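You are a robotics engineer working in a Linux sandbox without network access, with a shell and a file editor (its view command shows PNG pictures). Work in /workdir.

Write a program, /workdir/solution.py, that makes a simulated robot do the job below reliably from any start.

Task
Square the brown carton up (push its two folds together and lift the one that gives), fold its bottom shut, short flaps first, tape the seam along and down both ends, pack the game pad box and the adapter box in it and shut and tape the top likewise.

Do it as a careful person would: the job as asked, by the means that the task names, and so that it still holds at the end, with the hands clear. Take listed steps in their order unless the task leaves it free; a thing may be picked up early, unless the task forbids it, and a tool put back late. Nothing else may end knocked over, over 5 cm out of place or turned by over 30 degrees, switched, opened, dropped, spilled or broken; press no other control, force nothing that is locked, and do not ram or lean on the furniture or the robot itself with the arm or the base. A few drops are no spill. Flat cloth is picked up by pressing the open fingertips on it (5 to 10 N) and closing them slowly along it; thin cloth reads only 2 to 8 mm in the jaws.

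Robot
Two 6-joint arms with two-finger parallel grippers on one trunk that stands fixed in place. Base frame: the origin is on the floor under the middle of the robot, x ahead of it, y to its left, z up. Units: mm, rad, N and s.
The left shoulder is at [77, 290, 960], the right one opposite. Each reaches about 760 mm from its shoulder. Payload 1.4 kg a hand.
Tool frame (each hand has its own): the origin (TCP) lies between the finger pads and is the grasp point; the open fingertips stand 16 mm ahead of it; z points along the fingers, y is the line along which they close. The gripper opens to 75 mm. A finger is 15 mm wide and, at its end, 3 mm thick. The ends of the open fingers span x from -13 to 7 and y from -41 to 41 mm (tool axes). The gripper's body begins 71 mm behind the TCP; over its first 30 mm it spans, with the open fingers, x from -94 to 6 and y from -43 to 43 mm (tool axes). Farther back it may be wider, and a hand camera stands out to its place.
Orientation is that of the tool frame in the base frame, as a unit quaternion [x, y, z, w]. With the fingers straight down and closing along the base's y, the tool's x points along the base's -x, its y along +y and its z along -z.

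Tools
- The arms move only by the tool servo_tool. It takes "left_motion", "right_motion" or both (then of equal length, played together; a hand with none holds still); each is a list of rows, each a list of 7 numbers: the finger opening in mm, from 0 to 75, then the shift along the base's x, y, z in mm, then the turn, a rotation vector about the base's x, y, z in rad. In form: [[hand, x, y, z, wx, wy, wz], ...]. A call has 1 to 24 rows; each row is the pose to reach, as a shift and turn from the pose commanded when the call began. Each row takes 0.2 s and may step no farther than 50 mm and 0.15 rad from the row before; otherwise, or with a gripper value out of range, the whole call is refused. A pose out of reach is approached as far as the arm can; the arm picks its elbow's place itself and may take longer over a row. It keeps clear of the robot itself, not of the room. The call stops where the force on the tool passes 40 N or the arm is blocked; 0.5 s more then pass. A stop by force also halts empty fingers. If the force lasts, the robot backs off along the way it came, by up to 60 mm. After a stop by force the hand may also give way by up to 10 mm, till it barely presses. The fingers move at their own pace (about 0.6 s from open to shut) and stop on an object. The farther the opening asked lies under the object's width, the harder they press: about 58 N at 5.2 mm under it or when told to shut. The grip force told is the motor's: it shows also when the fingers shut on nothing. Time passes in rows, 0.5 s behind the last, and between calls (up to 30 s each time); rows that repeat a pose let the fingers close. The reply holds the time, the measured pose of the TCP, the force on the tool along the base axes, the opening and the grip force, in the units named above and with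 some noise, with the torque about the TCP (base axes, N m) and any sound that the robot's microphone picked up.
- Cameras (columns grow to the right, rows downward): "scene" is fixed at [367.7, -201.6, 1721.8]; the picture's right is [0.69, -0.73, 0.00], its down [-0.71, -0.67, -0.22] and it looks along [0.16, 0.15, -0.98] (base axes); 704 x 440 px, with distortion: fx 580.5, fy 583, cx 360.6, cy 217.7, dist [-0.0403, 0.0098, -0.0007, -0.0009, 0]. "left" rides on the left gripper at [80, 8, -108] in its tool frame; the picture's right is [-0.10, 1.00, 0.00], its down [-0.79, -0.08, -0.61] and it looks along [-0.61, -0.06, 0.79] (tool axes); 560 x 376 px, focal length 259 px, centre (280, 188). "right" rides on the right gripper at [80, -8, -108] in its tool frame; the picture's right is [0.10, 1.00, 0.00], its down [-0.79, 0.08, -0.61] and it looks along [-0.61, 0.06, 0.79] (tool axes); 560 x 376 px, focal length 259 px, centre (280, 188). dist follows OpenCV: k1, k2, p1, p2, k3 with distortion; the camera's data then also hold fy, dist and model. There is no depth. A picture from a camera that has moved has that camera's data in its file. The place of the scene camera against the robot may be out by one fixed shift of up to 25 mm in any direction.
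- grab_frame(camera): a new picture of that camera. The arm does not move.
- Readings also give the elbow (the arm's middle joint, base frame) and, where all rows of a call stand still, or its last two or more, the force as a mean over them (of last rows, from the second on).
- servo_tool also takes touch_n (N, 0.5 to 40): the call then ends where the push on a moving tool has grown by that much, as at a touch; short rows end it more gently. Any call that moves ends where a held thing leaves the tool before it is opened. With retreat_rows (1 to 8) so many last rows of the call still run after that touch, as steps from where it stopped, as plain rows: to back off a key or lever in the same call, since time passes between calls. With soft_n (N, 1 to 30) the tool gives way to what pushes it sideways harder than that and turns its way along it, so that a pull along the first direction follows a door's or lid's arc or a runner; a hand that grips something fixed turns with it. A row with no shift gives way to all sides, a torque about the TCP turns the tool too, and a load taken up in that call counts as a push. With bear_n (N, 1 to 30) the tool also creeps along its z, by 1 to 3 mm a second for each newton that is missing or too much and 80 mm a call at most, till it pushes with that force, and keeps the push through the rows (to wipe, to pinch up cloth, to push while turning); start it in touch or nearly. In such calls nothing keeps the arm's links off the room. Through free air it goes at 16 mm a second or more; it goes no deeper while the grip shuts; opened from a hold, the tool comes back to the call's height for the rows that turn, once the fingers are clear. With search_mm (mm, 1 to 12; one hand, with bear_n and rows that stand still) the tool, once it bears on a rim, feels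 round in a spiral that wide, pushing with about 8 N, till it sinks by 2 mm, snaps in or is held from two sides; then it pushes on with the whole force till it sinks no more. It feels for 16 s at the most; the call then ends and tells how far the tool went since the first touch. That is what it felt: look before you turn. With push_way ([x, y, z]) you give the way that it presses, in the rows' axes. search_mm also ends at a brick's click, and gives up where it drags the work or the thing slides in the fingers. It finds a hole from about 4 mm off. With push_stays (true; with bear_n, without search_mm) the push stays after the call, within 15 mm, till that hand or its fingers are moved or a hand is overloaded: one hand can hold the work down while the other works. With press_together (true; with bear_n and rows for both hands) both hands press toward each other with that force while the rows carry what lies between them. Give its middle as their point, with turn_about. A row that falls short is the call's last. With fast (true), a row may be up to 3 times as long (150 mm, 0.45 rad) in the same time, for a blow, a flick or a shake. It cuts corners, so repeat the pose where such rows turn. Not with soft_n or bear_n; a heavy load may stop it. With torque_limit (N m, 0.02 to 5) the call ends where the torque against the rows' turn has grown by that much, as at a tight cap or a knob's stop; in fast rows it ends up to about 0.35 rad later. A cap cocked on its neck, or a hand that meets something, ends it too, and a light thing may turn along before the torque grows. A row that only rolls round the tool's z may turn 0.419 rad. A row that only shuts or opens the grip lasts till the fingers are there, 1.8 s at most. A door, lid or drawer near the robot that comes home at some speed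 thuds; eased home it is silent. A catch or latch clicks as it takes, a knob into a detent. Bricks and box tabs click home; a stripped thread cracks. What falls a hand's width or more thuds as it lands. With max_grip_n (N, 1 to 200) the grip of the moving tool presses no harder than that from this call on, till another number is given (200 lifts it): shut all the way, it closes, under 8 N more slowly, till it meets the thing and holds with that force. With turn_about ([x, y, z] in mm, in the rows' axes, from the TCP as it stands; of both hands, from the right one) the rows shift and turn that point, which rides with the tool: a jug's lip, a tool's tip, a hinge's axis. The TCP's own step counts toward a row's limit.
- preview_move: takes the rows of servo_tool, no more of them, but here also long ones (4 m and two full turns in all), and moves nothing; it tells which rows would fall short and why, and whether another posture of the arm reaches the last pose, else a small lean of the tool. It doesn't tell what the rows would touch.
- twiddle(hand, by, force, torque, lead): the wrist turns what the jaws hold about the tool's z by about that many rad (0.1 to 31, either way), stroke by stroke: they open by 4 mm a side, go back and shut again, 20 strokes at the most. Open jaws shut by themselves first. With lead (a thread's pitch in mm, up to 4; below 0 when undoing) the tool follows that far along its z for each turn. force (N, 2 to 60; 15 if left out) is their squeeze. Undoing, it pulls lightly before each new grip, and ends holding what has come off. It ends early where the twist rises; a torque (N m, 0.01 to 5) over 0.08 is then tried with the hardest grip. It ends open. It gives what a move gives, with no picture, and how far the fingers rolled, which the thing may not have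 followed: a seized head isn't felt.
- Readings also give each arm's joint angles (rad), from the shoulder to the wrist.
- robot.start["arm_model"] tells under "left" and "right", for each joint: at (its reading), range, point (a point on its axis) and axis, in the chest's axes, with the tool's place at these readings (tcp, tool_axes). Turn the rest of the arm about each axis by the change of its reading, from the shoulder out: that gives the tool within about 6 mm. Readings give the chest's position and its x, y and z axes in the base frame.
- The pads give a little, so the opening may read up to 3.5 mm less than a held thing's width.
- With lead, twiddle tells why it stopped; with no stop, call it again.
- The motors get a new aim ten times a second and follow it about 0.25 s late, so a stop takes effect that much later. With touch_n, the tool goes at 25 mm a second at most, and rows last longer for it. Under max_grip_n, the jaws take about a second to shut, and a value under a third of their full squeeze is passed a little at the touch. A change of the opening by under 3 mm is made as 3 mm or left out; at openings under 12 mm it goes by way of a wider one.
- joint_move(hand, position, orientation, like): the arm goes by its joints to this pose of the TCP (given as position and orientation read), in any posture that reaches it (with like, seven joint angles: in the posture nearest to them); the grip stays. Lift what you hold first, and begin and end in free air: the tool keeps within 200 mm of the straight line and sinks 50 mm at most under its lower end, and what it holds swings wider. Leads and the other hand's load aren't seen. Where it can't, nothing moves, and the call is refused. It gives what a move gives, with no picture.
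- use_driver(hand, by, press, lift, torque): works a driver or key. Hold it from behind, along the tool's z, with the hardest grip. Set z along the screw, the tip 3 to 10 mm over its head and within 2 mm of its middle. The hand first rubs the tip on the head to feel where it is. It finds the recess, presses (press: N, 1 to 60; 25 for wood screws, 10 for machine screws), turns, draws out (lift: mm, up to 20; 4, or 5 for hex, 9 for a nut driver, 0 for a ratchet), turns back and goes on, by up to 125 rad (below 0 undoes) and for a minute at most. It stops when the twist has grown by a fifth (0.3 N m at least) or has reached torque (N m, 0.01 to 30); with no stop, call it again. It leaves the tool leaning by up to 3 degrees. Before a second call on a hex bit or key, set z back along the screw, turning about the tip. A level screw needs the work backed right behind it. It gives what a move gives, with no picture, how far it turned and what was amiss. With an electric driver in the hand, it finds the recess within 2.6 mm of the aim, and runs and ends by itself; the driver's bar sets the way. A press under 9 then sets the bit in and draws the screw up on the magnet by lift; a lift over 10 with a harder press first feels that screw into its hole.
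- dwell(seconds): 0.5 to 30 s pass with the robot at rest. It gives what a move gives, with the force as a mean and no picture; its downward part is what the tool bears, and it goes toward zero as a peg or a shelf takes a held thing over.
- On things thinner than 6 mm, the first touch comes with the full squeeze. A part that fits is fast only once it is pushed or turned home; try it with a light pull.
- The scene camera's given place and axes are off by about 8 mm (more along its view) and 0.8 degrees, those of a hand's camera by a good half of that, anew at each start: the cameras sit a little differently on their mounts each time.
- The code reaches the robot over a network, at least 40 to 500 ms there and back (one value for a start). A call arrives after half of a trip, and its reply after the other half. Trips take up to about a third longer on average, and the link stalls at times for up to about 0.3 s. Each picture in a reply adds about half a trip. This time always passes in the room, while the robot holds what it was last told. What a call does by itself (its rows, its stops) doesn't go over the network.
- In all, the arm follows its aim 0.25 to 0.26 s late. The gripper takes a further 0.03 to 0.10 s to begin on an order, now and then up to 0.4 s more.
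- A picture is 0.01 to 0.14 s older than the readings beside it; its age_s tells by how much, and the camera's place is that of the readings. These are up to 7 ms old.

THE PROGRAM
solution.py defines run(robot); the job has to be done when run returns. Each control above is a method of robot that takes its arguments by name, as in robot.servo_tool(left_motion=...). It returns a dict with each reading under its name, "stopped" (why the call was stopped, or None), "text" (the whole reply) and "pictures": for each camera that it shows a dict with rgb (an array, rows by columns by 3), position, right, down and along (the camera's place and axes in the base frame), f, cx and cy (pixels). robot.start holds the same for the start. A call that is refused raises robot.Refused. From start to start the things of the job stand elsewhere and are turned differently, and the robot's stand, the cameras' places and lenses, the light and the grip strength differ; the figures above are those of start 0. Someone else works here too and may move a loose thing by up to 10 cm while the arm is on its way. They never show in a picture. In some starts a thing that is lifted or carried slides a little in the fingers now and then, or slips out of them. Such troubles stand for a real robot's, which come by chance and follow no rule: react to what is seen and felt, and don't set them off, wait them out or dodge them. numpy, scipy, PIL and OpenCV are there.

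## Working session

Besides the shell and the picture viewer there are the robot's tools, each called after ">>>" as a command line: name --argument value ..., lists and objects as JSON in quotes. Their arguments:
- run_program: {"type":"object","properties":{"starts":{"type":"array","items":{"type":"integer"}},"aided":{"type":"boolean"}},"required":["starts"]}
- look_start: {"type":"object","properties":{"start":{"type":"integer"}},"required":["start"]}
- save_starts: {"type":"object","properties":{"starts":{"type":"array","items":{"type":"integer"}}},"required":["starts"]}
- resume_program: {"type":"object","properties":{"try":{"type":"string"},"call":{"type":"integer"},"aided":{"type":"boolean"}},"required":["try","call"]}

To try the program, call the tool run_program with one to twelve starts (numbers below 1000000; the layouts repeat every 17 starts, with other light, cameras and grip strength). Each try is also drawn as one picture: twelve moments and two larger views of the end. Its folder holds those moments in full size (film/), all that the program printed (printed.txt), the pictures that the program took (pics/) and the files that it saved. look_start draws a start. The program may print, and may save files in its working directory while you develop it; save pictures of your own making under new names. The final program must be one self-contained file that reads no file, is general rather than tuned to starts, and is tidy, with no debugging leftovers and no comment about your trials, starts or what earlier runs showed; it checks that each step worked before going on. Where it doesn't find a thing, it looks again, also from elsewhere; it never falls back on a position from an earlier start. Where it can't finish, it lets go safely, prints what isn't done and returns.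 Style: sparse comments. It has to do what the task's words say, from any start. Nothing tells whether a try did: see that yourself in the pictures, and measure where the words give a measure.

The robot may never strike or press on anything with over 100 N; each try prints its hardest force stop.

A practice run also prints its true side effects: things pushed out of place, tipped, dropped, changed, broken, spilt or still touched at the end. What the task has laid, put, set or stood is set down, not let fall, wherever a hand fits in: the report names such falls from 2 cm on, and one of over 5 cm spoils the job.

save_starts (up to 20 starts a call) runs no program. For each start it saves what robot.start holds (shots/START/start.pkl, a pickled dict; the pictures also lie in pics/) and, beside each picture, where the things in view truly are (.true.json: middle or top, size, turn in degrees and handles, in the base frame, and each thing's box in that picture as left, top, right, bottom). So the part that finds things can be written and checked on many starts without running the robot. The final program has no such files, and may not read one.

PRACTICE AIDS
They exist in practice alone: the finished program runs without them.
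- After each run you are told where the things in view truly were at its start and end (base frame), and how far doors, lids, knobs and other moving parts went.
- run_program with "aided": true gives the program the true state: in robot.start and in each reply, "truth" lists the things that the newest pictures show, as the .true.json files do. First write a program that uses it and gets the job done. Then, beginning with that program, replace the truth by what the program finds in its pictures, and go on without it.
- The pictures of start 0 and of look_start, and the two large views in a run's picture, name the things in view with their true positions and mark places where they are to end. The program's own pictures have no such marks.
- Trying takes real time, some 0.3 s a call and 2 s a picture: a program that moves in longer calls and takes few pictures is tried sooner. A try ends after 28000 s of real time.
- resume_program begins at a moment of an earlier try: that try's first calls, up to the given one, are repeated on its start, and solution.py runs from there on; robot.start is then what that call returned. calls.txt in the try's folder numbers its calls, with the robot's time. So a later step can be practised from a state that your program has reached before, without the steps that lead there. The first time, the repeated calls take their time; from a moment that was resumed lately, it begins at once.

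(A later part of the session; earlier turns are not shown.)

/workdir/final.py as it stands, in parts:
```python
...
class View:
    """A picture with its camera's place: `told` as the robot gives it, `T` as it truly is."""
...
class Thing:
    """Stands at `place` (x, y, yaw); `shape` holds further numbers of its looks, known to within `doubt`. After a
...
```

>>> run_program --starts '[322,323,324,325,326,327,328,329,330,331,332,333]' --aided true

```text
start 322: the program ran to its end; ended at 1078 s after 482 calls; force stops 0; side effects: none; picture: runs/072_start322/film.png
truly, at the start (base frame, mm): brown carton middle [440.0, -85.0, 742.0], turned -90.0 degrees; game pad box middle [450.0, 125.0, 760.0], turned -90.0 degrees; brown carton inside top [395.0, -85.0, 823.0], turned -90.0 degrees; adapter box middle [450.0, 220.0, 765.0], turned -90.0 degrees; brown carton back bottom flap middle [349.0, -245.0, 751.0], turned to 0.0 degrees (shut 90.0, open 0.0); brown carton front bottom flap middle [349.0, -85.0, 742.0], turned to 0.0 degrees (shut 90.0, open 0.0); brown carton left bottom flap middle [353.0, -55.0, 748.0], turned to 0.0 degrees (shut 90.0, open 0.0); brown carton back wall middle [440.0, -245.0, 751.0], turned to 178.0 degrees (shut 90.0, open 0.0); brown carton left wall middle [440.0, -55.0, 748.0], turned to 2.0 degrees (shut 90.0, open 0.0); brown carton left top flap middle [527.0, -55.0, 748.0], turned to 0.0 degrees (shut 90.0, open 0.0); brown carton back top flap middle [531.0, -245.0, 751.0], turned to 0.0 degrees (shut 90.0, open 0.0); brown carton front top flap middle [531.0, -85.0, 742.0], turned to 0.0 degrees (shut 90.0, open 0.0); red tape gun middle [460.0, -495.0, 769.0], turned 0.0 degrees
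truly, at the end (base frame, mm): brown carton middle [490.0, -6.0, 792.0], turned -27.0 degrees; red tape gun middle [456.0, -495.0, 769.0], turned 0.0 degrees; brown carton back wall middle [422.0, -156.0, 792.0], turned to 92.4 degrees (shut 90.0, open 0.0); brown carton left wall middle [356.0, -31.0, 792.0], turned to 87.6 degrees (shut 90.0, open 0.0); brown carton back top flap middle [441.0, -119.0, 843.0], turned to 90.2 degrees (shut 90.0, open 0.0); brown carton left top flap middle [393.0, -48.0, 839.0], turned to 90.0 degrees (shut 90.0, open 0.0); brown carton front top flap middle [471.0, -43.0, 843.0], turned to 90.3 degrees (shut 90.0, open 0.0)
truly, parts that move: brown carton back bottom flap turns from 90 (shut) to 0 (open) degrees: 0 at the start, -5.2 to 90.4 on the way, 90 at the end; brown carton front bottom flap turns from 90 (shut) to 0 (open) degrees: 0 at the start, -3 to 90.3 on the way, 90 at the end; brown carton left bottom flap turns from 90 (shut) to 0 (open) degrees: 0 at the start, -0.1 to 152.3 on the way, 89.7 at the end; brown carton back wall turns from 90 (shut) to 0 (open) degrees: 178 at the start, 45 to 178 on the way, 92.4 at the end; brown carton left wall turns from 90 (shut) to 0 (open) degrees: 2 at the start, 2 to 135 on the way, 87.6 at the end; brown carton left top flap turns from 90 (shut) to 0 (open) degrees: 0 at the start, 0 to 110.2 on the way, 90 at the end; brown carton back top flap turns from 90 (shut) to 0 (open) degrees: 0 at the start, -4 to 90.3 on the way, 90.2 at the end; brown carton front top flap turns from 90 (shut) to 0 (open) degrees: 0 at the start, 0 to 90.3 on the way, 90.3 at the end

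start 323: the program ran to its end; ended at 964 s after 492 calls; force stops 0; side effects: none; picture: runs/072_start323/film.png
truly, at the start (base frame, mm): brown carton middle [490.0, -85.0, 742.0], turned -90.0 degrees; game pad box middle [500.0, 125.0, 760.0], turned -90.0 degrees; brown carton inside top [445.0, -85.0, 823.0], turned -90.0 degrees; adapter box middle [500.0, 220.0, 765.0], turned -90.0 degrees; brown carton front bottom flap middle [399.0, -85.0, 742.0], turned to 0.0 degrees (shut 90.0, open 0.0); brown carton left bottom flap middle [403.0, -55.0, 748.0], turned to 0.0 degrees (shut 90.0, open 0.0); brown carton back bottom flap middle [399.0, -245.0, 751.0], turned to 0.0 degrees (shut 90.0, open 0.0); brown carton left wall middle [490.0, -55.0, 748.0], turned to 2.0 degrees (shut 90.0, open 0.0); brown carton back wall middle [490.0, -245.0, 751.0], turned to 178.0 degrees (shut 90.0, open 0.0); brown carton left top flap middle [577.0, -55.0, 748.0], turned to 0.0 degrees (shut 90.0, open 0.0); brown carton front top flap middle [581.0, -85.0, 742.0], turned to 0.0 degrees (shut 90.0, open 0.0); brown carton back top flap middle [581.0, -245.0, 751.0], turned to 0.0 degrees (shut 90.0, open 0.0)
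truly, at the end (base frame, mm): brown carton middle [468.0, -7.0, 792.0], turned -28.0 degrees; brown carton back wall middle [398.0, -155.0, 792.0], turned to 92.4 degrees (shut 90.0, open 0.0); brown carton left wall middle [334.0, -29.0, 792.0], turned to 87.6 degrees (shut 90.0, open 0.0); brown carton back top flap middle [417.0, -119.0, 843.0], turned to 90.2 degrees (shut 90.0, open 0.0); brown carton left top flap middle [371.0, -46.0, 839.0], turned to 90.0 degrees (shut 90.0, open 0.0); red tape gun middle [506.0, -496.0, 769.0], turned 0.0 degrees; brown carton front top flap middle [449.0, -43.0, 843.0], turned to 90.3 degrees (shut 90.0, open 0.0)
truly, parts that move: brown carton front bottom flap turns from 90 (shut) to 0 (open) degrees: 0 at the start, -2.5 to 90.4 on the way, 90 at the end; brown carton left bottom flap turns from 90 (shut) to 0 (open) degrees: 0 at the start, -0.1 to 152.6 on the way, 89.7 at the end; brown carton back bottom flap turns from 90 (shut) to 0 (open) degrees: 0 at the start, -5.9 to 90.4 on the way, 90 at the end; brown carton left wall turns from 90 (shut) to 0 (open) degrees: 2 at the start, 2 to 135 on the way, 87.6 at the end; brown carton back wall turns from 90 (shut) to 0 (open) degrees: 178 at the start, 45 to 178 on the way, 92.4 at the end; brown carton left top flap turns from 90 (shut) to 0 (open) degrees: 0 at the start, 0 to 107.3 on the way, 90 at the end; brown carton front top flap turns from 90 (shut) to 0 (open) degrees: 0 at the start, 0 to 90.3 on the way, 90.3 at the end; brown carton back top flap turns from 90 (shut) to 0 (open) degrees: 0 at the start, -4.2 to 90.3 on the way, 90.2 at the end

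start 324: the program ran to its end; ended at 1164 s after 530 calls; force stops 0; side effects: none; picture: runs/072_start324/film.png
truly, at the start (base frame, mm): brown carton middle [480.0, -84.0, 742.0], turned -104.0 degrees; game pad box middle [502.0, 101.0, 760.0], turned -109.0 degrees; brown carton inside top [437.0, -74.0, 823.0], turned -104.0 degrees; adapter box middle [533.0, 203.0, 765.0], turned -94.0 degrees; brown carton back bottom flap middle [353.0, -218.0, 751.0], turned to 0.0 degrees (shut 90.0, open 0.0); brown carton front bottom flap middle [391.0, -63.0, 742.0], turned to 0.0 degrees (shut 90.0, open 0.0); brown carton left bottom flap middle [402.0, -34.0, 748.0], turned to 0.0 degrees (shut 90.0, open 0.0); brown carton back wall middle [442.0, -240.0, 751.0], turned to 178.0 degrees (shut 90.0, open 0.0); brown carton left wall middle [487.0, -55.0, 748.0], turned to 2.0 degrees (shut 90.0, open 0.0); brown carton back top flap middle [531.0, -261.0, 751.0], turned to 0.0 degrees (shut 90.0, open 0.0); brown carton front top flap middle [569.0, -106.0, 742.0], turned to 0.0 degrees (shut 90.0, open 0.0); brown carton left top flap middle [572.0, -76.0, 748.0], turned to 0.0 degrees (shut 90.0, open 0.0)
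truly, at the end (base frame, mm): brown carton middle [472.0, -4.0, 792.0], turned -27.0 degrees; brown carton back wall middle [403.0, -152.0, 792.0], turned to 92.4 degrees (shut 90.0, open 0.0); brown carton left wall middle [338.0, -27.0, 792.0], turned to 87.6 degrees (shut 90.0, open 0.0); brown carton left top flap middle [375.0, -44.0, 839.0], turned to 90.0 degrees (shut 90.0, open 0.0); brown carton back top flap middle [422.0, -116.0, 843.0], turned to 90.2 degrees (shut 90.0, open 0.0); red tape gun middle [498.0, -484.0, 769.0], turned 15.0 degrees; brown carton front top flap middle [454.0, -40.0, 843.0], turned to 90.3 degrees (shut 90.0, open 0.0); brown carton left bottom flap middle [375.0, -44.0, 745.0], turned to 89.7 degrees (shut 90.0, open 0.0)
truly, parts that move: brown carton back bottom flap turns from 90 (shut) to 0 (open) degrees: 0 at the start, -6.4 to 90.4 on the way, 90 at the end; brown carton front bottom flap turns from 90 (shut) to 0 (open) degrees: 0 at the start, -2.6 to 90.4 on the way, 90 at the end; brown carton left bottom flap turns from 90 (shut) to 0 (open) degrees: 0 at the start, -0.1 to 151.9 on the way, 89.7 at the end; brown carton back wall turns from 90 (shut) to 0 (open) degrees: 178 at the start, 45 to 178 on the way, 92.4 at the end; brown carton left wall turns from 90 (shut) to 0 (open) degrees: 2 at the start, 2 to 135 on the way, 87.6 at the end; brown carton back top flap turns from 90 (shut) to 0 (open) degrees: 0 at the start, -4.5 to 90.3 on the way, 90.2 at the end; brown carton front top flap turns from 90 (shut) to 0 (open) degrees: 0 at the start, 0 to 90.3 on the way, 90.3 at the end; brown carton left top flap turns from 90 (shut) to 0 (open) degrees: 0 at the start, 0 to 111.1 on the way, 90 at the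 end
Trying to adapter: the adapter box has been moved.

start 325: the program ran to its end; ended at 1050 s after 545 calls; force stops 0; side effects: none; picture: runs/072_start325/film.png
truly, at the start (base frame, mm): brown carton middle [281.0, -117.0, 742.0], turned -57.0 degrees; game pad box middle [389.0, 94.0, 760.0], turned -101.0 degrees; brown carton inside top [243.0, -141.0, 823.0], turned -57.0 degrees; adapter box middle [331.0, 220.0, 765.0], turned -74.0 degrees; brown carton left wall middle [264.0, -92.0, 748.0], turned to 2.0 degrees (shut 90.0, open 0.0); brown carton left bottom flap middle [191.0, -139.0, 748.0], turned to 0.0 degrees (shut 90.0, open 0.0); brown carton front bottom flap middle [204.0, -166.0, 742.0], turned to 0.0 degrees (shut 90.0, open 0.0); brown carton back wall middle [367.0, -251.0, 751.0], turned to 178.0 degrees (shut 90.0, open 0.0); brown carton left top flap middle [338.0, -44.0, 748.0], turned to 0.0 degrees (shut 90.0, open 0.0); brown carton front top flap middle [357.0, -67.0, 742.0], turned to 0.0 degrees (shut 90.0, open 0.0); brown carton back bottom flap middle [291.0, -301.0, 751.0], turned to 0.0 degrees (shut 90.0, open 0.0); brown carton back top flap middle [444.0, -202.0, 751.0], turned to 0.0 degrees (shut 90.0, open 0.0); brown carton right wall middle [384.0, -277.0, 745.0], turned to 2.0 degrees (shut 90.0, open 0.0); brown carton right bottom flap middle [310.0, -324.0, 745.0], turned to -0.0 degrees (shut 90.0, open 0.0); brown carton right top flap middle [457.0, -229.0, 745.0], turned to -0.0 degrees (shut 90.0, open 0.0); red tape gun middle [332.0, -498.0, 769.0], turned 5.0 degrees
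truly, at the end (base frame, mm): brown carton middle [476.0, -69.0, 792.0], turned -28.0 degrees; red tape gun middle [332.0, -498.0, 769.0], turned 6.0 degrees; brown carton left wall middle [342.0, -90.0, 792.0], turned to 87.6 degrees (shut 90.0, open 0.0)
truly, parts that move: brown carton left wall turns from 90 (shut) to 0 (open) degrees: 2 at the start, 2 to 135 on the way, 87.6 at the end; brown carton left bottom flap turns from 90 (shut) to 0 (open) degrees: 0 at the start, -0.1 to 153.1 on the way, 89.7 at the end; brown carton front bottom flap turns from 90 (shut) to 0 (open) degrees: 0 at the start, -3.1 to 90.4 on the way, 90 at the end; brown carton back wall turns from 90 (shut) to 0 (open) degrees: 178 at the start, 45 to 178 on the way, 92.4 at the end; brown carton left top flap turns from 90 (shut) to 0 (open) degrees: 0 at the start, 0 to 108.2 on the way, 90 at the end; brown carton front top flap turns from 90 (shut) to 0 (open) degrees: 0 at the start, -0.3 to 90.3 on the way, 90.3 at the end; brown carton back bottom flap turns from 90 (shut) to 0 (open) degrees: 0 at the start, -6 to 90.4 on the way, 90 at the end; brown carton back top flap turns from 90 (shut) to 0 (open) degrees: 0 at the start, -4.5 to 90.3 on the way, 90.2 at the end

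start 326: the program ran to its end; ended at 986 s after 505 calls; force stops 0; side effects: none; picture: runs/072_start326/film.png
truly, at the start (base frame, mm): brown carton middle [425.0, -120.0, 742.0], turned -74.0 degrees; game pad box middle [461.0, 101.0, 760.0], turned -97.0 degrees; brown carton inside top [382.0, -132.0, 823.0], turned -74.0 degrees; adapter box middle [456.0, 256.0, 765.0], turned -78.0 degrees; brown carton front bottom flap middle [337.0, -144.0, 742.0], turned to 0.0 degrees (shut 90.0, open 0.0); brown carton left bottom flap middle [333.0, -114.0, 748.0], turned to 0.0 degrees (shut 90.0, open 0.0); brown carton back bottom flap middle [380.0, -298.0, 751.0], turned to 0.0 degrees (shut 90.0, open 0.0); brown carton left wall middle [417.0, -91.0, 748.0], turned to 2.0 degrees (shut 90.0, open 0.0); brown carton back wall middle [468.0, -274.0, 751.0], turned to 178.0 degrees (shut 90.0, open 0.0); brown carton left top flap middle [502.0, -67.0, 748.0], turned to 0.0 degrees (shut 90.0, open 0.0); brown carton front top flap middle [513.0, -95.0, 742.0], turned to 0.0 degrees (shut 90.0, open 0.0); brown carton back top flap middle [556.0, -249.0, 751.0], turned to 0.0 degrees (shut 90.0, open 0.0); red tape gun middle [442.0, -482.0, 769.0], turned 13.0 degrees
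truly, at the end (base frame, mm): brown carton middle [497.0, -7.0, 792.0], turned -28.0 degrees; red tape gun middle [438.0, -483.0, 769.0], turned 12.0 degrees; brown carton back wall middle [425.0, -154.0, 792.0], turned to 92.4 degrees (shut 90.0, open 0.0); brown carton left wall middle [363.0, -27.0, 792.0], turned to 87.6 degrees (shut 90.0, open 0.0); brown carton left top flap middle [399.0, -45.0, 839.0], turned to 90.0 degrees (shut 90.0, open 0.0); brown carton back top flap middle [445.0, -118.0, 843.0], turned to 90.2 degrees (shut 90.0, open 0.0); brown carton front top flap middle [478.0, -42.0, 843.0], turned to 90.3 degrees (shut 90.0, open 0.0); brown carton left bottom flap middle [399.0, -45.0, 745.0], turned to 89.7 degrees (shut 90.0, open 0.0)
truly, parts that move: brown carton front bottom flap turns from 90 (shut) to 0 (open) degrees: 0 at the start, -2.6 to 90.3 on the way, 90 at the end; brown carton left bottom flap turns from 90 (shut) to 0 (open) degrees: 0 at the start, -0.1 to 152.3 on the way, 89.7 at the end; brown carton back bottom flap turns from 90 (shut) to 0 (open) degrees: 0 at the start, -6.3 to 90.4 on the way, 90 at the end; brown carton left wall turns from 90 (shut) to 0 (open) degrees: 2 at the start, 2 to 135 on the way, 87.6 at the end; brown carton back wall turns from 90 (shut) to 0 (open) degrees: 178 at the start, 45 to 178 on the way, 92.4 at the end; brown carton left top flap turns from 90 (shut) to 0 (open) degrees: 0 at the start, 0 to 105 on the way, 90 at the end; brown carton front top flap turns from 90 (shut) to 0 (open) degrees: 0 at the start, 0 to 90.3 on the way, 90.3 at the end; brown carton back top flap turns from 90 (shut) to 0 (open) degrees: 0 at the start, -4.2 to 90.3 on the way, 90.2 at the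 end

start 327: the program ran to its end; ended at 936 s after 481 calls; force stops 0; side effects: none; picture: runs/072_start327/film.png
truly, at the start (base frame, mm): game pad box middle [502.0, 145.0, 760.0], turned -100.0 degrees; brown carton inside top [501.0, -59.0, 823.0], turned -125.0 degrees; adapter box middle [480.0, 257.0, 765.0], turned -70.0 degrees; brown carton back bottom flap middle [371.0, -163.0, 751.0], turned to 0.0 degrees (shut 90.0, open 0.0); brown carton right bottom flap middle [356.0, -190.0, 745.0], turned to -0.0 degrees (shut 90.0, open 0.0); brown carton back wall middle [445.0, -216.0, 751.0], turned to 178.0 degrees (shut 90.0, open 0.0); brown carton front bottom flap middle [463.0, -32.0, 742.0], turned to 0.0 degrees (shut 90.0, open 0.0); brown carton left bottom flap middle [483.0, -10.0, 748.0], turned to 0.0 degrees (shut 90.0, open 0.0); brown carton back top flap middle [520.0, -268.0, 751.0], turned to 0.0 degrees (shut 90.0, open 0.0); brown carton left wall middle [555.0, -60.0, 748.0], turned to 2.0 degrees (shut 90.0, open 0.0); brown carton front top flap middle [612.0, -138.0, 742.0], turned to 0.0 degrees (shut 90.0, open 0.0); brown carton left top flap middle [626.0, -111.0, 748.0], turned to 0.0 degrees (shut 90.0, open 0.0)
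truly, at the end (base frame, mm): brown carton middle [488.0, -7.0, 792.0], turned -27.0 degrees; brown carton back wall middle [418.0, -155.0, 792.0], turned to 92.4 degrees (shut 90.0, open 0.0); brown carton left wall middle [354.0, -30.0, 792.0], turned to 87.6 degrees (shut 90.0, open 0.0); brown carton back top flap middle [437.0, -119.0, 843.0], turned to 90.2 degrees (shut 90.0, open 0.0); brown carton left top flap middle [391.0, -47.0, 839.0], turned to 90.0 degrees (shut 90.0, open 0.0); red tape gun middle [497.0, -539.0, 769.0], turned 14.0 degrees; brown carton front top flap middle [469.0, -43.0, 843.0], turned to 90.3 degrees (shut 90.0, open 0.0)
truly, parts that move: brown carton back bottom flap turns from 90 (shut) to 0 (open) degrees: 0 at the start, -6.1 to 90.3 on the way, 90 at the end; brown carton right bottom flap turns from 90 (shut) to 0 (open) degrees: -0 at the start, -0 to 151.9 on the way, 89.7 at the end; brown carton back wall turns from 90 (shut) to 0 (open) degrees: 178 at the start, 45 to 178 on the way, 92.4 at the end; brown carton front bottom flap turns from 90 (shut) to 0 (open) degrees: 0 at the start, -2.5 to 90.3 on the way, 90 at the end; brown carton left bottom flap turns from 90 (shut) to 0 (open) degrees: 0 at the start, -0.1 to 151.9 on the way, 89.7 at the end; brown carton back top flap turns from 90 (shut) to 0 (open) degrees: 0 at the start, -4.2 to 90.3 on the way, 90.2 at the end; brown carton left wall turns from 90 (shut) to 0 (open) degrees: 2 at the start, 2 to 135 on the way, 87.6 at the end; brown carton front top flap turns from 90 (shut) to 0 (open) degrees: 0 at the start, 0 to 90.3 on the way, 90.3 at the end

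start 328: the program ran to its end; ended at 1022 s after 484 calls; force stops 0; side effects: none; picture: runs/072_start328/film.png
truly, at the start (base frame, mm): brown carton middle [394.0, -104.0, 742.0], turned -111.0 degrees; game pad box middle [360.0, 179.0, 760.0], turned -94.0 degrees; brown carton inside top [353.0, -88.0, 823.0], turned -111.0 degrees; adapter box middle [364.0, 284.0, 765.0], turned -97.0 degrees; brown carton front bottom flap middle [309.0, -71.0, 742.0], turned to 0.0 degrees (shut 90.0, open 0.0); brown carton left bottom flap middle [324.0, -44.0, 748.0], turned to 0.0 degrees (shut 90.0, open 0.0); brown carton back bottom flap middle [251.0, -220.0, 751.0], turned to 0.0 degrees (shut 90.0, open 0.0); brown carton left wall middle [405.0, -76.0, 748.0], turned to 2.0 degrees (shut 90.0, open 0.0); brown carton back wall middle [336.0, -253.0, 751.0], turned to 178.0 degrees (shut 90.0, open 0.0); brown carton front top flap middle [479.0, -137.0, 742.0], turned to 0.0 degrees (shut 90.0, open 0.0); brown carton left top flap middle [487.0, -108.0, 748.0], turned to 0.0 degrees (shut 90.0, open 0.0); brown carton back top flap middle [421.0, -286.0, 751.0], turned to 0.0 degrees (shut 90.0, open 0.0); red tape gun middle [388.0, -487.0, 769.0], turned 17.0 degrees; leaflet middle [744.0, -93.0, 873.0], turned -107.0 degrees
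truly, at the end (base frame, mm): brown carton middle [494.0, 35.0, 792.0], turned -27.0 degrees; red tape gun middle [388.0, -490.0, 769.0], turned 17.0 degrees; brown carton left wall middle [360.0, 12.0, 792.0], turned to 87.6 degrees (shut 90.0, open 0.0); brown carton left top flap middle [397.0, -5.0, 839.0], turned to 90.0 degrees (shut 90.0, open 0.0); brown carton front top flap middle [476.0, -1.0, 843.0], turned to 90.3 degrees (shut 90.0, open 0.0); brown carton back wall middle [425.0, -113.0, 792.0], turned to 92.4 degrees (shut 90.0, open 0.0); brown carton back top flap middle [444.0, -77.0, 843.0], turned to 90.2 degrees (shut 90.0, open 0.0)
truly, parts that move: brown carton front bottom flap turns from 90 (shut) to 0 (open) degrees: 0 at the start, -2.9 to 90.3 on the way, 90 at the end; brown carton left bottom flap turns from 90 (shut) to 0 (open) degrees: 0 at the start, -0.1 to 152.3 on the way, 89.7 at the end; brown carton back bottom flap turns from 90 (shut) to 0 (open) degrees: 0 at the start, -5.5 to 90.4 on the way, 90 at the end; brown carton left wall turns from 90 (shut) to 0 (open) degrees: 2 at the start, 2 to 135 on the way, 87.6 at the end; brown carton back wall turns from 90 (shut) to 0 (open) degrees: 178 at the start, 45 to 178 on the way, 92.4 at the end; brown carton front top flap turns from 90 (shut) to 0 (open) degrees: 0 at the start, 0 to 90.3 on the way, 90.3 at the end; brown carton left top flap turns from 90 (shut) to 0 (open) degrees: 0 at the start, 0 to 108.5 on the way, 90 at the end; brown carton back top flap turns from 90 (shut) to 0 (open) degrees: 0 at the start, -4.7 to 90.3 on the way, 90.2 at the end

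start 329: the program ran to its end; ended at 963 s after 477 calls; force stops 0; side effects: none; picture: runs/072_start329/film.png
truly, at the start (base frame, mm): game pad box middle [450.0, 125.0, 760.0], turned -90.0 degrees; brown carton inside top [433.0, -74.0, 823.0], turned -102.0 degrees; adapter box middle [450.0, 220.0, 765.0], turned -90.0 degrees; brown carton front bottom flap middle [388.0, -64.0, 742.0], turned to 0.0 degrees (shut 90.0, open 0.0); brown carton left bottom flap middle [397.0, -36.0, 748.0], turned to 0.0 degrees (shut 90.0, open 0.0); brown carton back bottom flap middle [355.0, -221.0, 751.0], turned to 0.0 degrees (shut 90.0, open 0.0); brown carton left wall middle [483.0, -53.0, 748.0], turned to 2.0 degrees (shut 90.0, open 0.0); brown carton back wall middle [445.0, -239.0, 751.0], turned to 178.0 degrees (shut 90.0, open 0.0); brown carton left top flap middle [569.0, -71.0, 748.0], turned to 0.0 degrees (shut 90.0, open 0.0); brown carton front top flap middle [566.0, -101.0, 742.0], turned to 0.0 degrees (shut 90.0, open 0.0); brown carton back top flap middle [534.0, -258.0, 751.0], turned to 0.0 degrees (shut 90.0, open 0.0)
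truly, at the end (base frame, mm): brown carton middle [472.0, -6.0, 792.0], turned -27.0 degrees; red tape gun middle [457.0, -498.0, 769.0], turned 0.0 degrees; brown carton back wall middle [403.0, -154.0, 792.0], turned to 92.4 degrees (shut 90.0, open 0.0); brown carton back top flap middle [422.0, -118.0, 843.0], turned to 90.3 degrees (shut 90.0, open 0.0); brown carton left wall middle [338.0, -29.0, 792.0], turned to 87.6 degrees (shut 90.0, open 0.0); brown carton left top flap middle [375.0, -46.0, 839.0], turned to 90.0 degrees (shut 90.0, open 0.0); brown carton front top flap middle [453.0, -42.0, 843.0], turned to 90.3 degrees (shut 90.0, open 0.0); brown carton left bottom flap middle [375.0, -46.0, 745.0], turned to 89.7 degrees (shut 90.0, open 0.0)
truly, parts that move: brown carton front bottom flap turns from 90 (shut) to 0 (open) degrees: 0 at the start, -3 to 90.3 on the way, 90 at the end; brown carton left bottom flap turns from 90 (shut) to 0 (open) degrees: 0 at the start, -0.1 to 152 on the way, 89.7 at the end; brown carton back bottom flap turns from 90 (shut) to 0 (open) degrees: 0 at the start, -6 to 90.3 on the way, 90 at the end; brown carton left wall turns from 90 (shut) to 0 (open) degrees: 2 at the start, 2 to 135 on the way, 87.6 at the end; brown carton back wall turns from 90 (shut) to 0 (open) degrees: 178 at the start, 45 to 178 on the way, 92.4 at the end; brown carton left top flap turns from 90 (shut) to 0 (open) degrees: 0 at the start, 0 to 110.8 on the way, 90 at the end; brown carton front top flap turns from 90 (shut) to 0 (open) degrees: 0 at the start, 0 to 90.3 on the way, 90.3 at the end; brown carton back top flap turns from 90 (shut) to 0 (open) degrees: 0 at the start, -4.2 to 90.3 on the way, 90.3 at the end

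start 330: the program ran to its end; ended at 969 s after 492 calls; force stops 0; side effects: none; picture: runs/072_start330/film.png
truly, at the start (base frame, mm): brown carton middle [472.0, -162.0, 742.0], turned -74.0 degrees; game pad box middle [472.0, 99.0, 760.0], turned -86.0 degrees; brown carton inside top [429.0, -174.0, 823.0], turned -74.0 degrees; adapter box middle [536.0, 241.0, 765.0], turned -113.0 degrees; brown carton left bottom flap middle [380.0, -157.0, 748.0], turned to 0.0 degrees (shut 90.0, open 0.0); brown carton front bottom flap middle [384.0, -187.0, 742.0], turned to 0.0 degrees (shut 90.0, open 0.0); brown carton back bottom flap middle [427.0, -341.0, 751.0], turned to 0.0 degrees (shut 90.0, open 0.0); brown carton left wall middle [464.0, -133.0, 748.0], turned to 2.0 degrees (shut 90.0, open 0.0); brown carton back wall middle [515.0, -316.0, 751.0], turned to 178.0 degrees (shut 90.0, open 0.0); brown carton left top flap middle [548.0, -110.0, 748.0], turned to 0.0 degrees (shut 90.0, open 0.0); brown carton front top flap middle [560.0, -138.0, 742.0], turned to 0.0 degrees (shut 90.0, open 0.0); brown carton back top flap middle [603.0, -292.0, 751.0], turned to 0.0 degrees (shut 90.0, open 0.0); red tape gun middle [481.0, -517.0, 769.0], turned 10.0 degrees
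truly, at the end (base frame, mm): brown carton middle [492.0, -9.0, 792.0], turned -28.0 degrees; brown carton back wall middle [421.0, -156.0, 792.0], turned to 92.4 degrees (shut 90.0, open 0.0); red tape gun middle [477.0, -519.0, 769.0], turned 10.0 degrees; brown carton left wall middle [357.0, -30.0, 792.0], turned to 87.6 degrees (shut 90.0, open 0.0); brown carton left top flap middle [394.0, -48.0, 839.0], turned to 90.0 degrees (shut 90.0, open 0.0); brown carton back top flap middle [440.0, -120.0, 843.0], turned to 90.2 degrees (shut 90.0, open 0.0); brown carton front top flap middle [473.0, -45.0, 843.0], turned to 90.3 degrees (shut 90.0, open 0.0)
truly, parts that move: brown carton left bottom flap turns from 90 (shut) to 0 (open) degrees: 0 at the start, -0.1 to 152.3 on the way, 89.7 at the end; brown carton front bottom flap turns from 90 (shut) to 0 (open) degrees: 0 at the start, -2.7 to 90.4 on the way, 90 at the end; brown carton back bottom flap turns from 90 (shut) to 0 (open) degrees: 0 at the start, -5.6 to 90.4 on the way, 90 at the end; brown carton left wall turns from 90 (shut) to 0 (open) degrees: 2 at the start, 2 to 135 on the way, 87.6 at the end; brown carton back wall turns from 90 (shut) to 0 (open) degrees: 178 at the start, 45 to 178 on the way, 92.4 at the end; brown carton left top flap turns from 90 (shut) to 0 (open) degrees: 0 at the start, 0 to 107.5 on the way, 90 at the end; brown carton front top flap turns from 90 (shut) to 0 (open) degrees: 0 at the start, 0 to 90.3 on the way, 90.3 at the end; brown carton back top flap turns from 90 (shut) to 0 (open) degrees: 0 at the start, -4.9 to 90.3 on the way, 90.2 at the end

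start 331: the program ran to its end; ended at 925 s after 484 calls; force stops 0; side effects: none; picture: runs/072_start331/film.png
truly, at the start (base frame, mm): brown carton middle [405.0, -14.0, 742.0], turned -104.0 degrees; game pad box middle [450.0, 175.0, 760.0], turned -90.0 degrees; brown carton inside top [362.0, -3.0, 823.0], turned -104.0 degrees; adapter box middle [449.0, 257.0, 765.0], turned -82.0 degrees; brown carton back bottom flap middle [278.0, -147.0, 751.0], turned to 0.0 degrees (shut 90.0, open 0.0); brown carton back wall middle [366.0, -169.0, 751.0], turned to 178.0 degrees (shut 90.0, open 0.0); brown carton front bottom flap middle [317.0, 8.0, 742.0], turned to 0.0 degrees (shut 90.0, open 0.0); brown carton left bottom flap middle [328.0, 36.0, 748.0], turned to 0.0 degrees (shut 90.0, open 0.0); brown carton left wall middle [413.0, 15.0, 748.0], turned to 2.0 degrees (shut 90.0, open 0.0); brown carton back top flap middle [455.0, -191.0, 751.0], turned to 0.0 degrees (shut 90.0, open 0.0); brown carton front top flap middle [494.0, -36.0, 742.0], turned to 0.0 degrees (shut 90.0, open 0.0); brown carton left top flap middle [497.0, -6.0, 748.0], turned to 0.0 degrees (shut 90.0, open 0.0); red tape gun middle [439.0, -446.0, 769.0], turned 6.0 degrees
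truly, at the end (base frame, mm): brown carton middle [467.0, -6.0, 792.0], turned -28.0 degrees; red tape gun middle [436.0, -447.0, 769.0], turned 6.0 degrees; brown carton back wall middle [396.0, -153.0, 792.0], turned to 92.4 degrees (shut 90.0, open 0.0); brown carton back top flap middle [415.0, -117.0, 843.0], turned to 90.2 degrees (shut 90.0, open 0.0); brown carton left wall middle [332.0, -28.0, 792.0], turned to 87.6 degrees (shut 90.0, open 0.0); brown carton left top flap middle [369.0, -45.0, 839.0], turned to 90.0 degrees (shut 90.0, open 0.0); brown carton front top flap middle [448.0, -42.0, 843.0], turned to 90.3 degrees (shut 90.0, open 0.0); brown carton right top flap middle [494.0, -114.0, 838.0], turned to 91.7 degrees (shut 90.0, open 0.0); brown carton left bottom flap middle [369.0, -45.0, 745.0], turned to 89.7 degrees (shut 90.0, open 0.0)
truly, parts that move: brown carton back bottom flap turns from 90 (shut) to 0 (open) degrees: 0 at the start, -6.1 to 90.4 on the way, 90 at the end; brown carton back wall turns from 90 (shut) to 0 (open) degrees: 178 at the start, 45 to 178 on the way, 92.4 at the end; brown carton front bottom flap turns from 90 (shut) to 0 (open) degrees: 0 at the start, -2.6 to 90.3 on the way, 90 at the end; brown carton left bottom flap turns from 90 (shut) to 0 (open) degrees: 0 at the start, -0.1 to 152.3 on the way, 89.7 at the end; brown carton left wall turns from 90 (shut) to 0 (open) degrees: 2 at the start, 2 to 135 on the way, 87.6 at the end; brown carton back top flap turns from 90 (shut) to 0 (open) degrees: 0 at the start, -4.5 to 90.3 on the way, 90.2 at the end; brown carton front top flap turns from 90 (shut) to 0 (open) degrees: 0 at the start, 0 to 90.3 on the way, 90.3 at the end; brown carton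 left top flap turns from 90 (shut) to 0 (open) degrees: 0 at the start, 0 to 105.7 on the way, 90 at the end

start 332: the program ran to its end; ended at 1075 s after 545 calls; force stops 0; side effects: none; picture: runs/072_start332/film.png
truly, at the start (base frame, mm): brown carton middle [410.0, -25.0, 742.0], turned -99.0 degrees; game pad box middle [435.0, 152.0, 760.0], turned -93.0 degrees; brown carton inside top [366.0, -18.0, 823.0], turned -99.0 degrees; adapter box middle [466.0, 243.0, 765.0], turned -80.0 degrees; brown carton back bottom flap middle [294.0, -168.0, 751.0], turned to 0.0 degrees (shut 90.0, open 0.0); brown carton back wall middle [384.0, -183.0, 751.0], turned to 178.0 degrees (shut 90.0, open 0.0); brown carton front bottom flap middle [320.0, -10.0, 742.0], turned to 0.0 degrees (shut 90.0, open 0.0); brown carton left bottom flap middle [329.0, 19.0, 748.0], turned to 0.0 degrees (shut 90.0, open 0.0); brown carton left wall middle [415.0, 5.0, 748.0], turned to 2.0 degrees (shut 90.0, open 0.0); brown carton back top flap middle [474.0, -197.0, 751.0], turned to 0.0 degrees (shut 90.0, open 0.0); brown carton front top flap middle [500.0, -40.0, 742.0], turned to 0.0 degrees (shut 90.0, open 0.0); brown carton left top flap middle [501.0, -9.0, 748.0], turned to 0.0 degrees (shut 90.0, open 0.0)
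truly, at the end (base frame, mm): brown carton middle [479.0, -6.0, 792.0], turned -29.0 degrees; red tape gun middle [449.0, -518.0, 769.0], turned 8.0 degrees; brown carton back wall middle [406.0, -152.0, 792.0], turned to 92.4 degrees (shut 90.0, open 0.0); brown carton left wall middle [345.0, -25.0, 792.0], turned to 87.6 degrees (shut 90.0, open 0.0); brown carton left top flap middle [381.0, -43.0, 839.0], turned to 90.0 degrees (shut 90.0, open 0.0); brown carton back top flap middle [426.0, -117.0, 843.0], turned to 90.2 degrees (shut 90.0, open 0.0); brown carton front top flap middle [460.0, -41.0, 843.0], turned to 90.3 degrees (shut 90.0, open 0.0); brown carton left bottom flap middle [381.0, -43.0, 745.0], turned to 89.7 degrees (shut 90.0, open 0.0)
truly, parts that move: brown carton back bottom flap turns from 90 (shut) to 0 (open) degrees: 0 at the start, -6.5 to 90.4 on the way, 90 at the end; brown carton back wall turns from 90 (shut) to 0 (open) degrees: 178 at the start, 45 to 178 on the way, 92.4 at the end; brown carton front bottom flap turns from 90 (shut) to 0 (open) degrees: 0 at the start, -3 to 90.4 on the way, 90 at the end; brown carton left bottom flap turns from 90 (shut) to 0 (open) degrees: 0 at the start, -0.1 to 151.9 on the way, 89.7 at the end; brown carton left wall turns from 90 (shut) to 0 (open) degrees: 2 at the start, 2 to 135 on the way, 87.6 at the end; brown carton back top flap turns from 90 (shut) to 0 (open) degrees: 0 at the start, -4.7 to 90.3 on the way, 90.2 at the end; brown carton front top flap turns from 90 (shut) to 0 (open) degrees: 0 at the start, -0.8 to 90.3 on the way, 90.3 at the end; brown carton left top flap turns from 90 (shut) to 0 (open) degrees: 0 at the start, 0 to 108.2 on the way, 90 at the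 end
Trying to seal: the move was stopped (stopped in row 12 (right hand): the held thing left the tool; the commanded pose is now the measured one).

start 333: the program ran to its end; ended at 971 s after 499 calls; force stops 0; side effects: none; picture: runs/072_start333/film.png
truly, at the start (base frame, mm): brown carton middle [428.0, -19.0, 742.0], turned -100.0 degrees; game pad box middle [473.0, 204.0, 760.0], turned -89.0 degrees; brown carton inside top [384.0, -12.0, 823.0], turned -100.0 degrees; adapter box middle [413.0, 302.0, 765.0], turned -92.0 degrees; brown carton back bottom flap middle [311.0, -162.0, 751.0], turned to 0.0 degrees (shut 90.0, open 0.0); brown carton back wall middle [401.0, -177.0, 751.0], turned to 178.0 degrees (shut 90.0, open 0.0); brown carton front bottom flap middle [338.0, -4.0, 742.0], turned to 0.0 degrees (shut 90.0, open 0.0); brown carton left bottom flap middle [347.0, 25.0, 748.0], turned to 0.0 degrees (shut 90.0, open 0.0); brown carton left wall middle [433.0, 10.0, 748.0], turned to 2.0 degrees (shut 90.0, open 0.0); brown carton back top flap middle [492.0, -192.0, 751.0], turned to 0.0 degrees (shut 90.0, open 0.0); brown carton front top flap middle [518.0, -34.0, 742.0], turned to 0.0 degrees (shut 90.0, open 0.0); brown carton left top flap middle [519.0, -4.0, 748.0], turned to 0.0 degrees (shut 90.0, open 0.0); red tape gun middle [421.0, -470.0, 769.0], turned 0.0 degrees
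truly, at the end (base frame, mm): brown carton middle [467.0, -7.0, 792.0], turned -28.0 degrees; red tape gun middle [430.0, -475.0, 769.0], turned -1.0 degrees; brown carton back wall middle [396.0, -155.0, 792.0], turned to 92.4 degrees (shut 90.0, open 0.0); brown carton back top flap middle [415.0, -119.0, 843.0], turned to 90.2 degrees (shut 90.0, open 0.0); brown carton left wall middle [333.0, -29.0, 792.0], turned to 87.6 degrees (shut 90.0, open 0.0); brown carton left top flap middle [369.0, -46.0, 839.0], turned to 90.0 degrees (shut 90.0, open 0.0); brown carton front top flap middle [448.0, -43.0, 843.0], turned to 90.3 degrees (shut 90.0, open 0.0); brown carton right top flap middle [494.0, -116.0, 838.0], turned to 91.9 degrees (shut 90.0, open 0.0); brown carton back bottom flap middle [415.0, -119.0, 742.0], turned to 90.0 degrees (shut 90.0, open 0.0)
truly, parts that move: brown carton back bottom flap turns from 90 (shut) to 0 (open) degrees: 0 at the start, -5.7 to 90.4 on the way, 90 at the end; brown carton back wall turns from 90 (shut) to 0 (open) degrees: 178 at the start, 45 to 178 on the way, 92.4 at the end; brown carton front bottom flap turns from 90 (shut) to 0 (open) degrees: 0 at the start, -2.3 to 90.3 on the way, 90 at the end; brown carton left bottom flap turns from 90 (shut) to 0 (open) degrees: 0 at the start, -0.1 to 152.1 on the way, 89.7 at the end; brown carton left wall turns from 90 (shut) to 0 (open) degrees: 2 at the start, 2 to 135 on the way, 87.6 at the end; brown carton back top flap turns from 90 (shut) to 0 (open) degrees: 0 at the start, -4.8 to 90.3 on the way, 90.2 at the end; brown carton front top flap turns from 90 (shut) to 0 (open) degrees: 0 at the start, 0 to 90.3 on the way, 90.3 at the end; brown carton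 left top flap turns from 90 (shut) to 0 (open) degrees: 0 at the start, 0 to 107.4 on the way, 90 at the end
```

```bash
cd /workdir
W=170 B=5 ./F 72; ./D 72 332 | cut -c1-200
```

```text
## 072_start322 == end call 482 t 1078
## 072_start323 == end call 492 t 964
## 072_start324 == end call 530 t 1164
  #93 bB=90.3 fB=90.2 lB=90 lW=87.6 rB=90 rW=87.6 [449, -145, 792] y-135.0 t90
   locate adapter box ['scene', 'left'] [524.1 205.   -3.9] shown 0.88 bare 0.07 unsure [0.3 0.3 0.6] 126
   locate adapter box ['scene', 'left'] [524.1 204.9  -4.1] shown 0.88 bare 0.06 unsure [0.3 0.3 0.5] 129
   confirm adapter box 0.96
PRINT 330 Trying to adapter: the adapter box has been moved.
FAILED call 330 confirm:require(bare < thing.STRAY + 0.1, f"the  < lift:self.confirm(thing, hand) < put_in:job.lift("left", box, plan[1], 70) < pack:put_in(job, box, lane
  #96 bB=90.3 fB=90.2 lB=90 lW=87.6 rB=90 rW=87.6 [449, -145, 792] y-135.0 t90
   recentre left [ 0.8 -1.   0.2] [ 0.8 -0.7  1.2]
   recentre right [0.7 0.6 0.5] [0.9 0.6 0.2]
  withdrawn 342 False
  #99 lW=87.6 rB=90 rW=87.6 [449, -145, 792] y-135.0 t90
   locate carton ['scene'] [386.9 -86.3 -44.1  91.4   0.5  -0.5  -0.3   1.6] shown 0.73 bare 0.0 unsure [0.9 0.9 0.6] 130
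  #100 lW=87.6 rB=90 rW=87.6 [449, -145, 792] y-135.0 t90
   locate adapter box ['scene'] [524.1 205.   -3.9] shown 0.0 bare 0.98 unsure [12. 12.  6.] 0
   locate adapter box ['scene'] [486.6 159.7 -31.7] shown 0.5 bare 0.32 unsure [2.4 2.3 4.5] 14
## 072_start325 == end call 545 t 1050
## 072_start326 == end call 505 t 986
## 072_start327 == end call 481 t 936
## 072_start328 == end call 484 t 1022
## 072_start329 == end call 477 t 963
## 072_start330 == end call 492 t 969
## 072_start331 == end call 484 t 925
## 072_start332 == end call 545 t 1075
   locate tape gun ['scene', 'right'] [ 436.  -500.6   54.1] shown 0.9 bare 0.0 unsure [0.2 0.2 0.1] 200
   confirm tape gun 0.0
   lift tape gun [-0.5 -1.   2.1]
   TEXT 214 399.9 ['stopped in row 12 (right hand): the held thing left the tool; the commanded pose is now the measured one']
PRINT 214 Trying to seal: the move was stopped (stopped in row 12 (right hand): the held thing left the tool; the commanded pose is now the measured one).
FAILED call 214 play:raise Failed(f"the move was stopped ({re < go:self.play({h: t + t[-1:] * rest for h, t < lift:arms.go(step=12, **{hand: shifted(T, hei < take_gun:job
  #68 bB=75.7 fB=68.5 fT=1.9 lB=91.7 lW=87.6 rB=92.1
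   recentre left [-10.7  12.5 -18.9] [ 0.4 -0.3  2.1]
   recentre right [-1.6 -0.7  0.6] [ 0.2 -0.   0.9]
  withdrawn 227 False
   easiest (435, -505, 55) 0.0
  #71 bB=53.3 fB=53.3 lB=91.7 lW=87.6 rB=91.9 rW=87.6 [389, -158, 871] y-28.0 t90
   locate tape gun ['scene'] [ 451.6 -506.    66.1] shown 0.52 bare 0.0 unsure [ 3.5 10.6  2.7] 11
   locate tape gun ['scene'] [ 446.6 -546.4   59.8] shown 0.92 bare 0.0 unsure [1.2 2.  1. ] 44
   locate tape gun ['scene'] [ 427.8 -530.5   50.5] shown 0.32 bare 0.44 unsure [2.3 3.9 4.9] 29
## 072_start333 == end call 499 t 971
## 332 edge 248.0 == end call 545 t 1075
   seal SLIP 214   -> ([450, -548, 769], 59, 0)
```

```bash
cd /workdir && for s in 325 328; do echo "#### $s"; sed -n '/== seal2/,$p' runs/072_start$s/log.txt | grep -v "fold \|easiest\|confirm\|locate tape" | cut -c1-150 | tail -42; done
```

```text
#### 325
@-104,14 [  1.4 -97.4  12.6] [-0.1 -0.3 -2.3] 3 
   TEXT 479 916.7 ['heard: rip, rip, rip']
@-68,16 [ -2.4 -73.7  17.8] [-0.3  0.9 -8.3] 6 
   TEXT 482 928.4 ['heard: rip, rip, rip']
@95,16 [-7.3 84.3 19.8] [ 0.6 -0.4 -9.6] 9 
   TEXT 486 941.9 ['heard: rip']
@124,-10 [ -4.2 124.  -13.1] [ 1.9 -3.3 -1. ] 10 
   TEXT 488 944.7 ['heard: rip']
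@124,-11 [ -1.4 124.7 -12. ] [ 1.5 -8.2 -1.6] 11 
   TEXT 489 947.7 ['heard: rip, rip']
@124,-45 [  0.9 125.7 -46.3] [ 0.8 -7.8 -1.6] 13 
   TEXT 490 949.7 ['heard: snap, rip']
@124,-45 [ -2.8 123.5 -49.5] [-1.6 -3.4  0.8] 2 SNAP
@132,-46 [  1.9 133.8 -44.8] [ 1.3 -1.5 -1.3] 2 SNAP
@160,-39 [  3.7 162.5 -38.5] [-1.1  0.4  0.9] 2 SNAP
   TEXT 494 962.0 ['heard: snap']
@60,70 [-0.9 61.5 69.2] [-0.3 -0.1  0.1] 3 SNAPSNAP
  #134 bT=90.2 lW=87.6 rT=91.8 rW=87.6 [476, -69, 792] y-28.0 t90
   locate carton ['scene'] [ 429.5 -147.6   61.5   92.8   90.    86.    90.2   86. ] shown 0.21 bare 0.0 unsure [5.  2.2 3.9] 13
   locate carton ['scene'] [ 568.7 -164.1   93.5   92.8   90.    86.    90.2   86.2] shown 0.34 bare 0.06 unsure [11.9  7.   5.1] 3
  #136 bT=90.2 fT=90.3 lT=90 lW=87.6 rT=91.8 rW=87.6 [476, -69, 792] y-28.0 t90
   locate carton ['left', 'scene'] [ 432.1 -139.8   60.4   93.7   90.1   86.8   90.2   86. ] shown 0.96 bare 0.0 unsure [0.5 0.6 0.4] 120
  #137 bT=90.2 lT=90 lW=87.6 rT=91.8 rW=87.6 [476, -69, 792] y-28.0 t90
   tape scene (-100, 5) [ 71  72 -99 -99 -99 -99 -99 -99 -99 -99 -99]
   places seam 200
   locate carton ['right'] [ 431.3 -152.1   60.9   92.7   91.1   86.9   89.2   85.8] shown 0.65 bare 0.0 unsure [0.6 0.7 0.6] 95
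   tape right (-100, 5) [-99 -99 -99 -99 -99 -99 -99  66  63  59  60]
   locate carton ['right'] [ 427.9 -148.9   62.6   93.7   90.3   86.8   90.7   87.2] shown 0.58 bare 0.0 unsure [1.2 0.7 0.2] 134
   tape right (-100, 5) [-99  59  51  58  64  65  62 -99 -99 -99 -99]
   places left end 200
   locate carton ['left'] [ 432.8 -144.3   62.9   93.8   90.1   86.5   90.2   86. ] shown 0.94 bare 0.0 unsure [0.8 1.1 0.7] 86
   tape left (113.0, -18) [70 70 71 70]
   places right end 23
   locate carton ['right'] [ 433.5 -160.7   61.3   93.9   90.1   86.8   93.5   86.4] shown 0.67 bare 0.0 unsure [0.7 0.7 0.5] 106
   tape right (-113.0, -18) [35 36 34 39]
== back call 520 t 1020
  #142 lT=90 lW=87.6 [476, -69, 792] y-28.0 t90
  #143 bB=90 bT=90.2 lT=90 lW=87.6 rB=89.7 rT=91.8 rW=87.6 [476, -69, 792] y-28.0 t90
   lift tape gun [-0.8 -1.   0.3]
  #146 bB=90 bT=90.2 lB=89.7 lT=90 lW=87.6 rT=91.8 rW=87.6 [476, -69, 792] y-28.0 t90
  #148 bT=90.2 fT=90.3 lB=89.7 lT=90 lW=87.6 [476, -69, 792] y-28.0 t90
== end call 545 t 1050
#### 328
@sight [-0.2  2.8  3.8] [119  53]
@-143,-46 [   3.2 -144.3  -40.9] [ 0.2 -0.3 -0.8] 1 SNAP
   TEXT 426 885.4 ['heard: rip']
@-125,-46 [   2.1 -129.7  -44.2] [-0.7  7.4  0.1] 1 
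   TEXT 427 888.0 ['heard: rip']
@-125,-12 [   4.2 -126.4  -12.6] [-1.5  6.8  1.4] 2 
@-119,16 [   7.8 -115.    18.3] [-1.1  0.1  0.8] 2 
@-104,14 [   0.9 -103.    12.7] [-0.5  0.  -1.7] 2 
   TEXT 430 901.7 ['heard: rip, rip']
@-68,16 [ -1.2 -80.   19.1] [-0.8  1.2 -7.7] 4 
   TEXT 433 913.6 ['heard: rip, rip, rip, rip']
@95,16 [-3.4 85.5 19.8] [-0.7  1.  -8.2] 8 
   TEXT 437 927.8 ['heard: rip']
@124,-10 [ -0.4 123.9 -16. ] [-1.1 -0.4  0.5] 9 
   TEXT 439 930.8 ['heard: rip']
@124,-11 [ -1.1 125.9 -17.7] [-0.7 -5.7  0.1] 10 
   TEXT 440 933.9 ['heard: rip, snap, rip']
@124,-45 [  0.1 127.6 -50.5] [-0.4 -6.3 -0.5] 13 SNAP
@124,-45 [ -3.9 124.7 -51.2] [-0.7 -4.1 -0.1] 0 
   TEXT 442 937.4 ['heard: snap']
@124,-45 [ -4.7 124.1 -51.9] [-1.5 -3.4  0.8] 1 SNAP
@132,-48 [  4.2 131.8 -46.9] [-1.4  0.9  1.1] 1 SNAP
@160,-41 [  5.3 160.4 -40.8] [-2.3  1.2  2. ] 1 SNAP
@60,70 [ 4.7 59.1 74.6] [-0.3  0.  -0.2] 1 SNAP
  #118 bT=90.2 fT=90.3 lT=90 lW=87.6 [494, 35, 792] y-27.0 t90
   locate carton ['scene'] [446.2 -39.7  62.6  92.8  89.3  85.2  90.   86. ] shown 0.98 bare 0.0 unsure [0.6 0.5 0.4] 184
  #119 bT=90.2 fT=90.3 lT=90 lW=87.6 [494, 35, 792] y-27.0 t90
   tape scene (-100, 5) [58 57 52 47 41 39 36 31 29 30 35]
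   places left end 200
   locate carton ['left'] [443.  -35.6  62.2  92.7  89.3  85.2  90.   86. ] shown 0.81 bare 0.0 unsure [5.2 3.1 1.9] 39
   tape left (113.0, -18) [ 48  51 -99 -99]
   locate carton ['left'] [445.3 -36.4  62.8  92.6  89.3  85.2  90.   86. ] shown 0.97 bare 0.0 unsure [0.6 0.9 0.6] 69
   tape left (113.0, -18) [62 63 63 62]
   places right end 17
   locate carton ['right'] [450.1 -40.7  62.7  92.5  89.3  85.2  90.   86. ] shown 0.83 bare 0.0 unsure [0.3 0.3 0.2] 154
   tape right (-113.0, -18) [66 65 62 63]
== back call 465 t 996
  #123 bT=90.2 fT=90.3 lT=90 lW=87.6 [494, 35, 792] y-27.0 t90
  #124 bT=90.2 fT=90.3 lT=90 lW=87.6 [494, 35, 792] y-27.0 t90
   lift tape gun [ 0.6 -0.7  1.1]
  #127 bT=90.2 fT=90.3 lT=90 lW=87.6 [494, 35, 792] y-27.0 t90
== end call 484 t 1022
```

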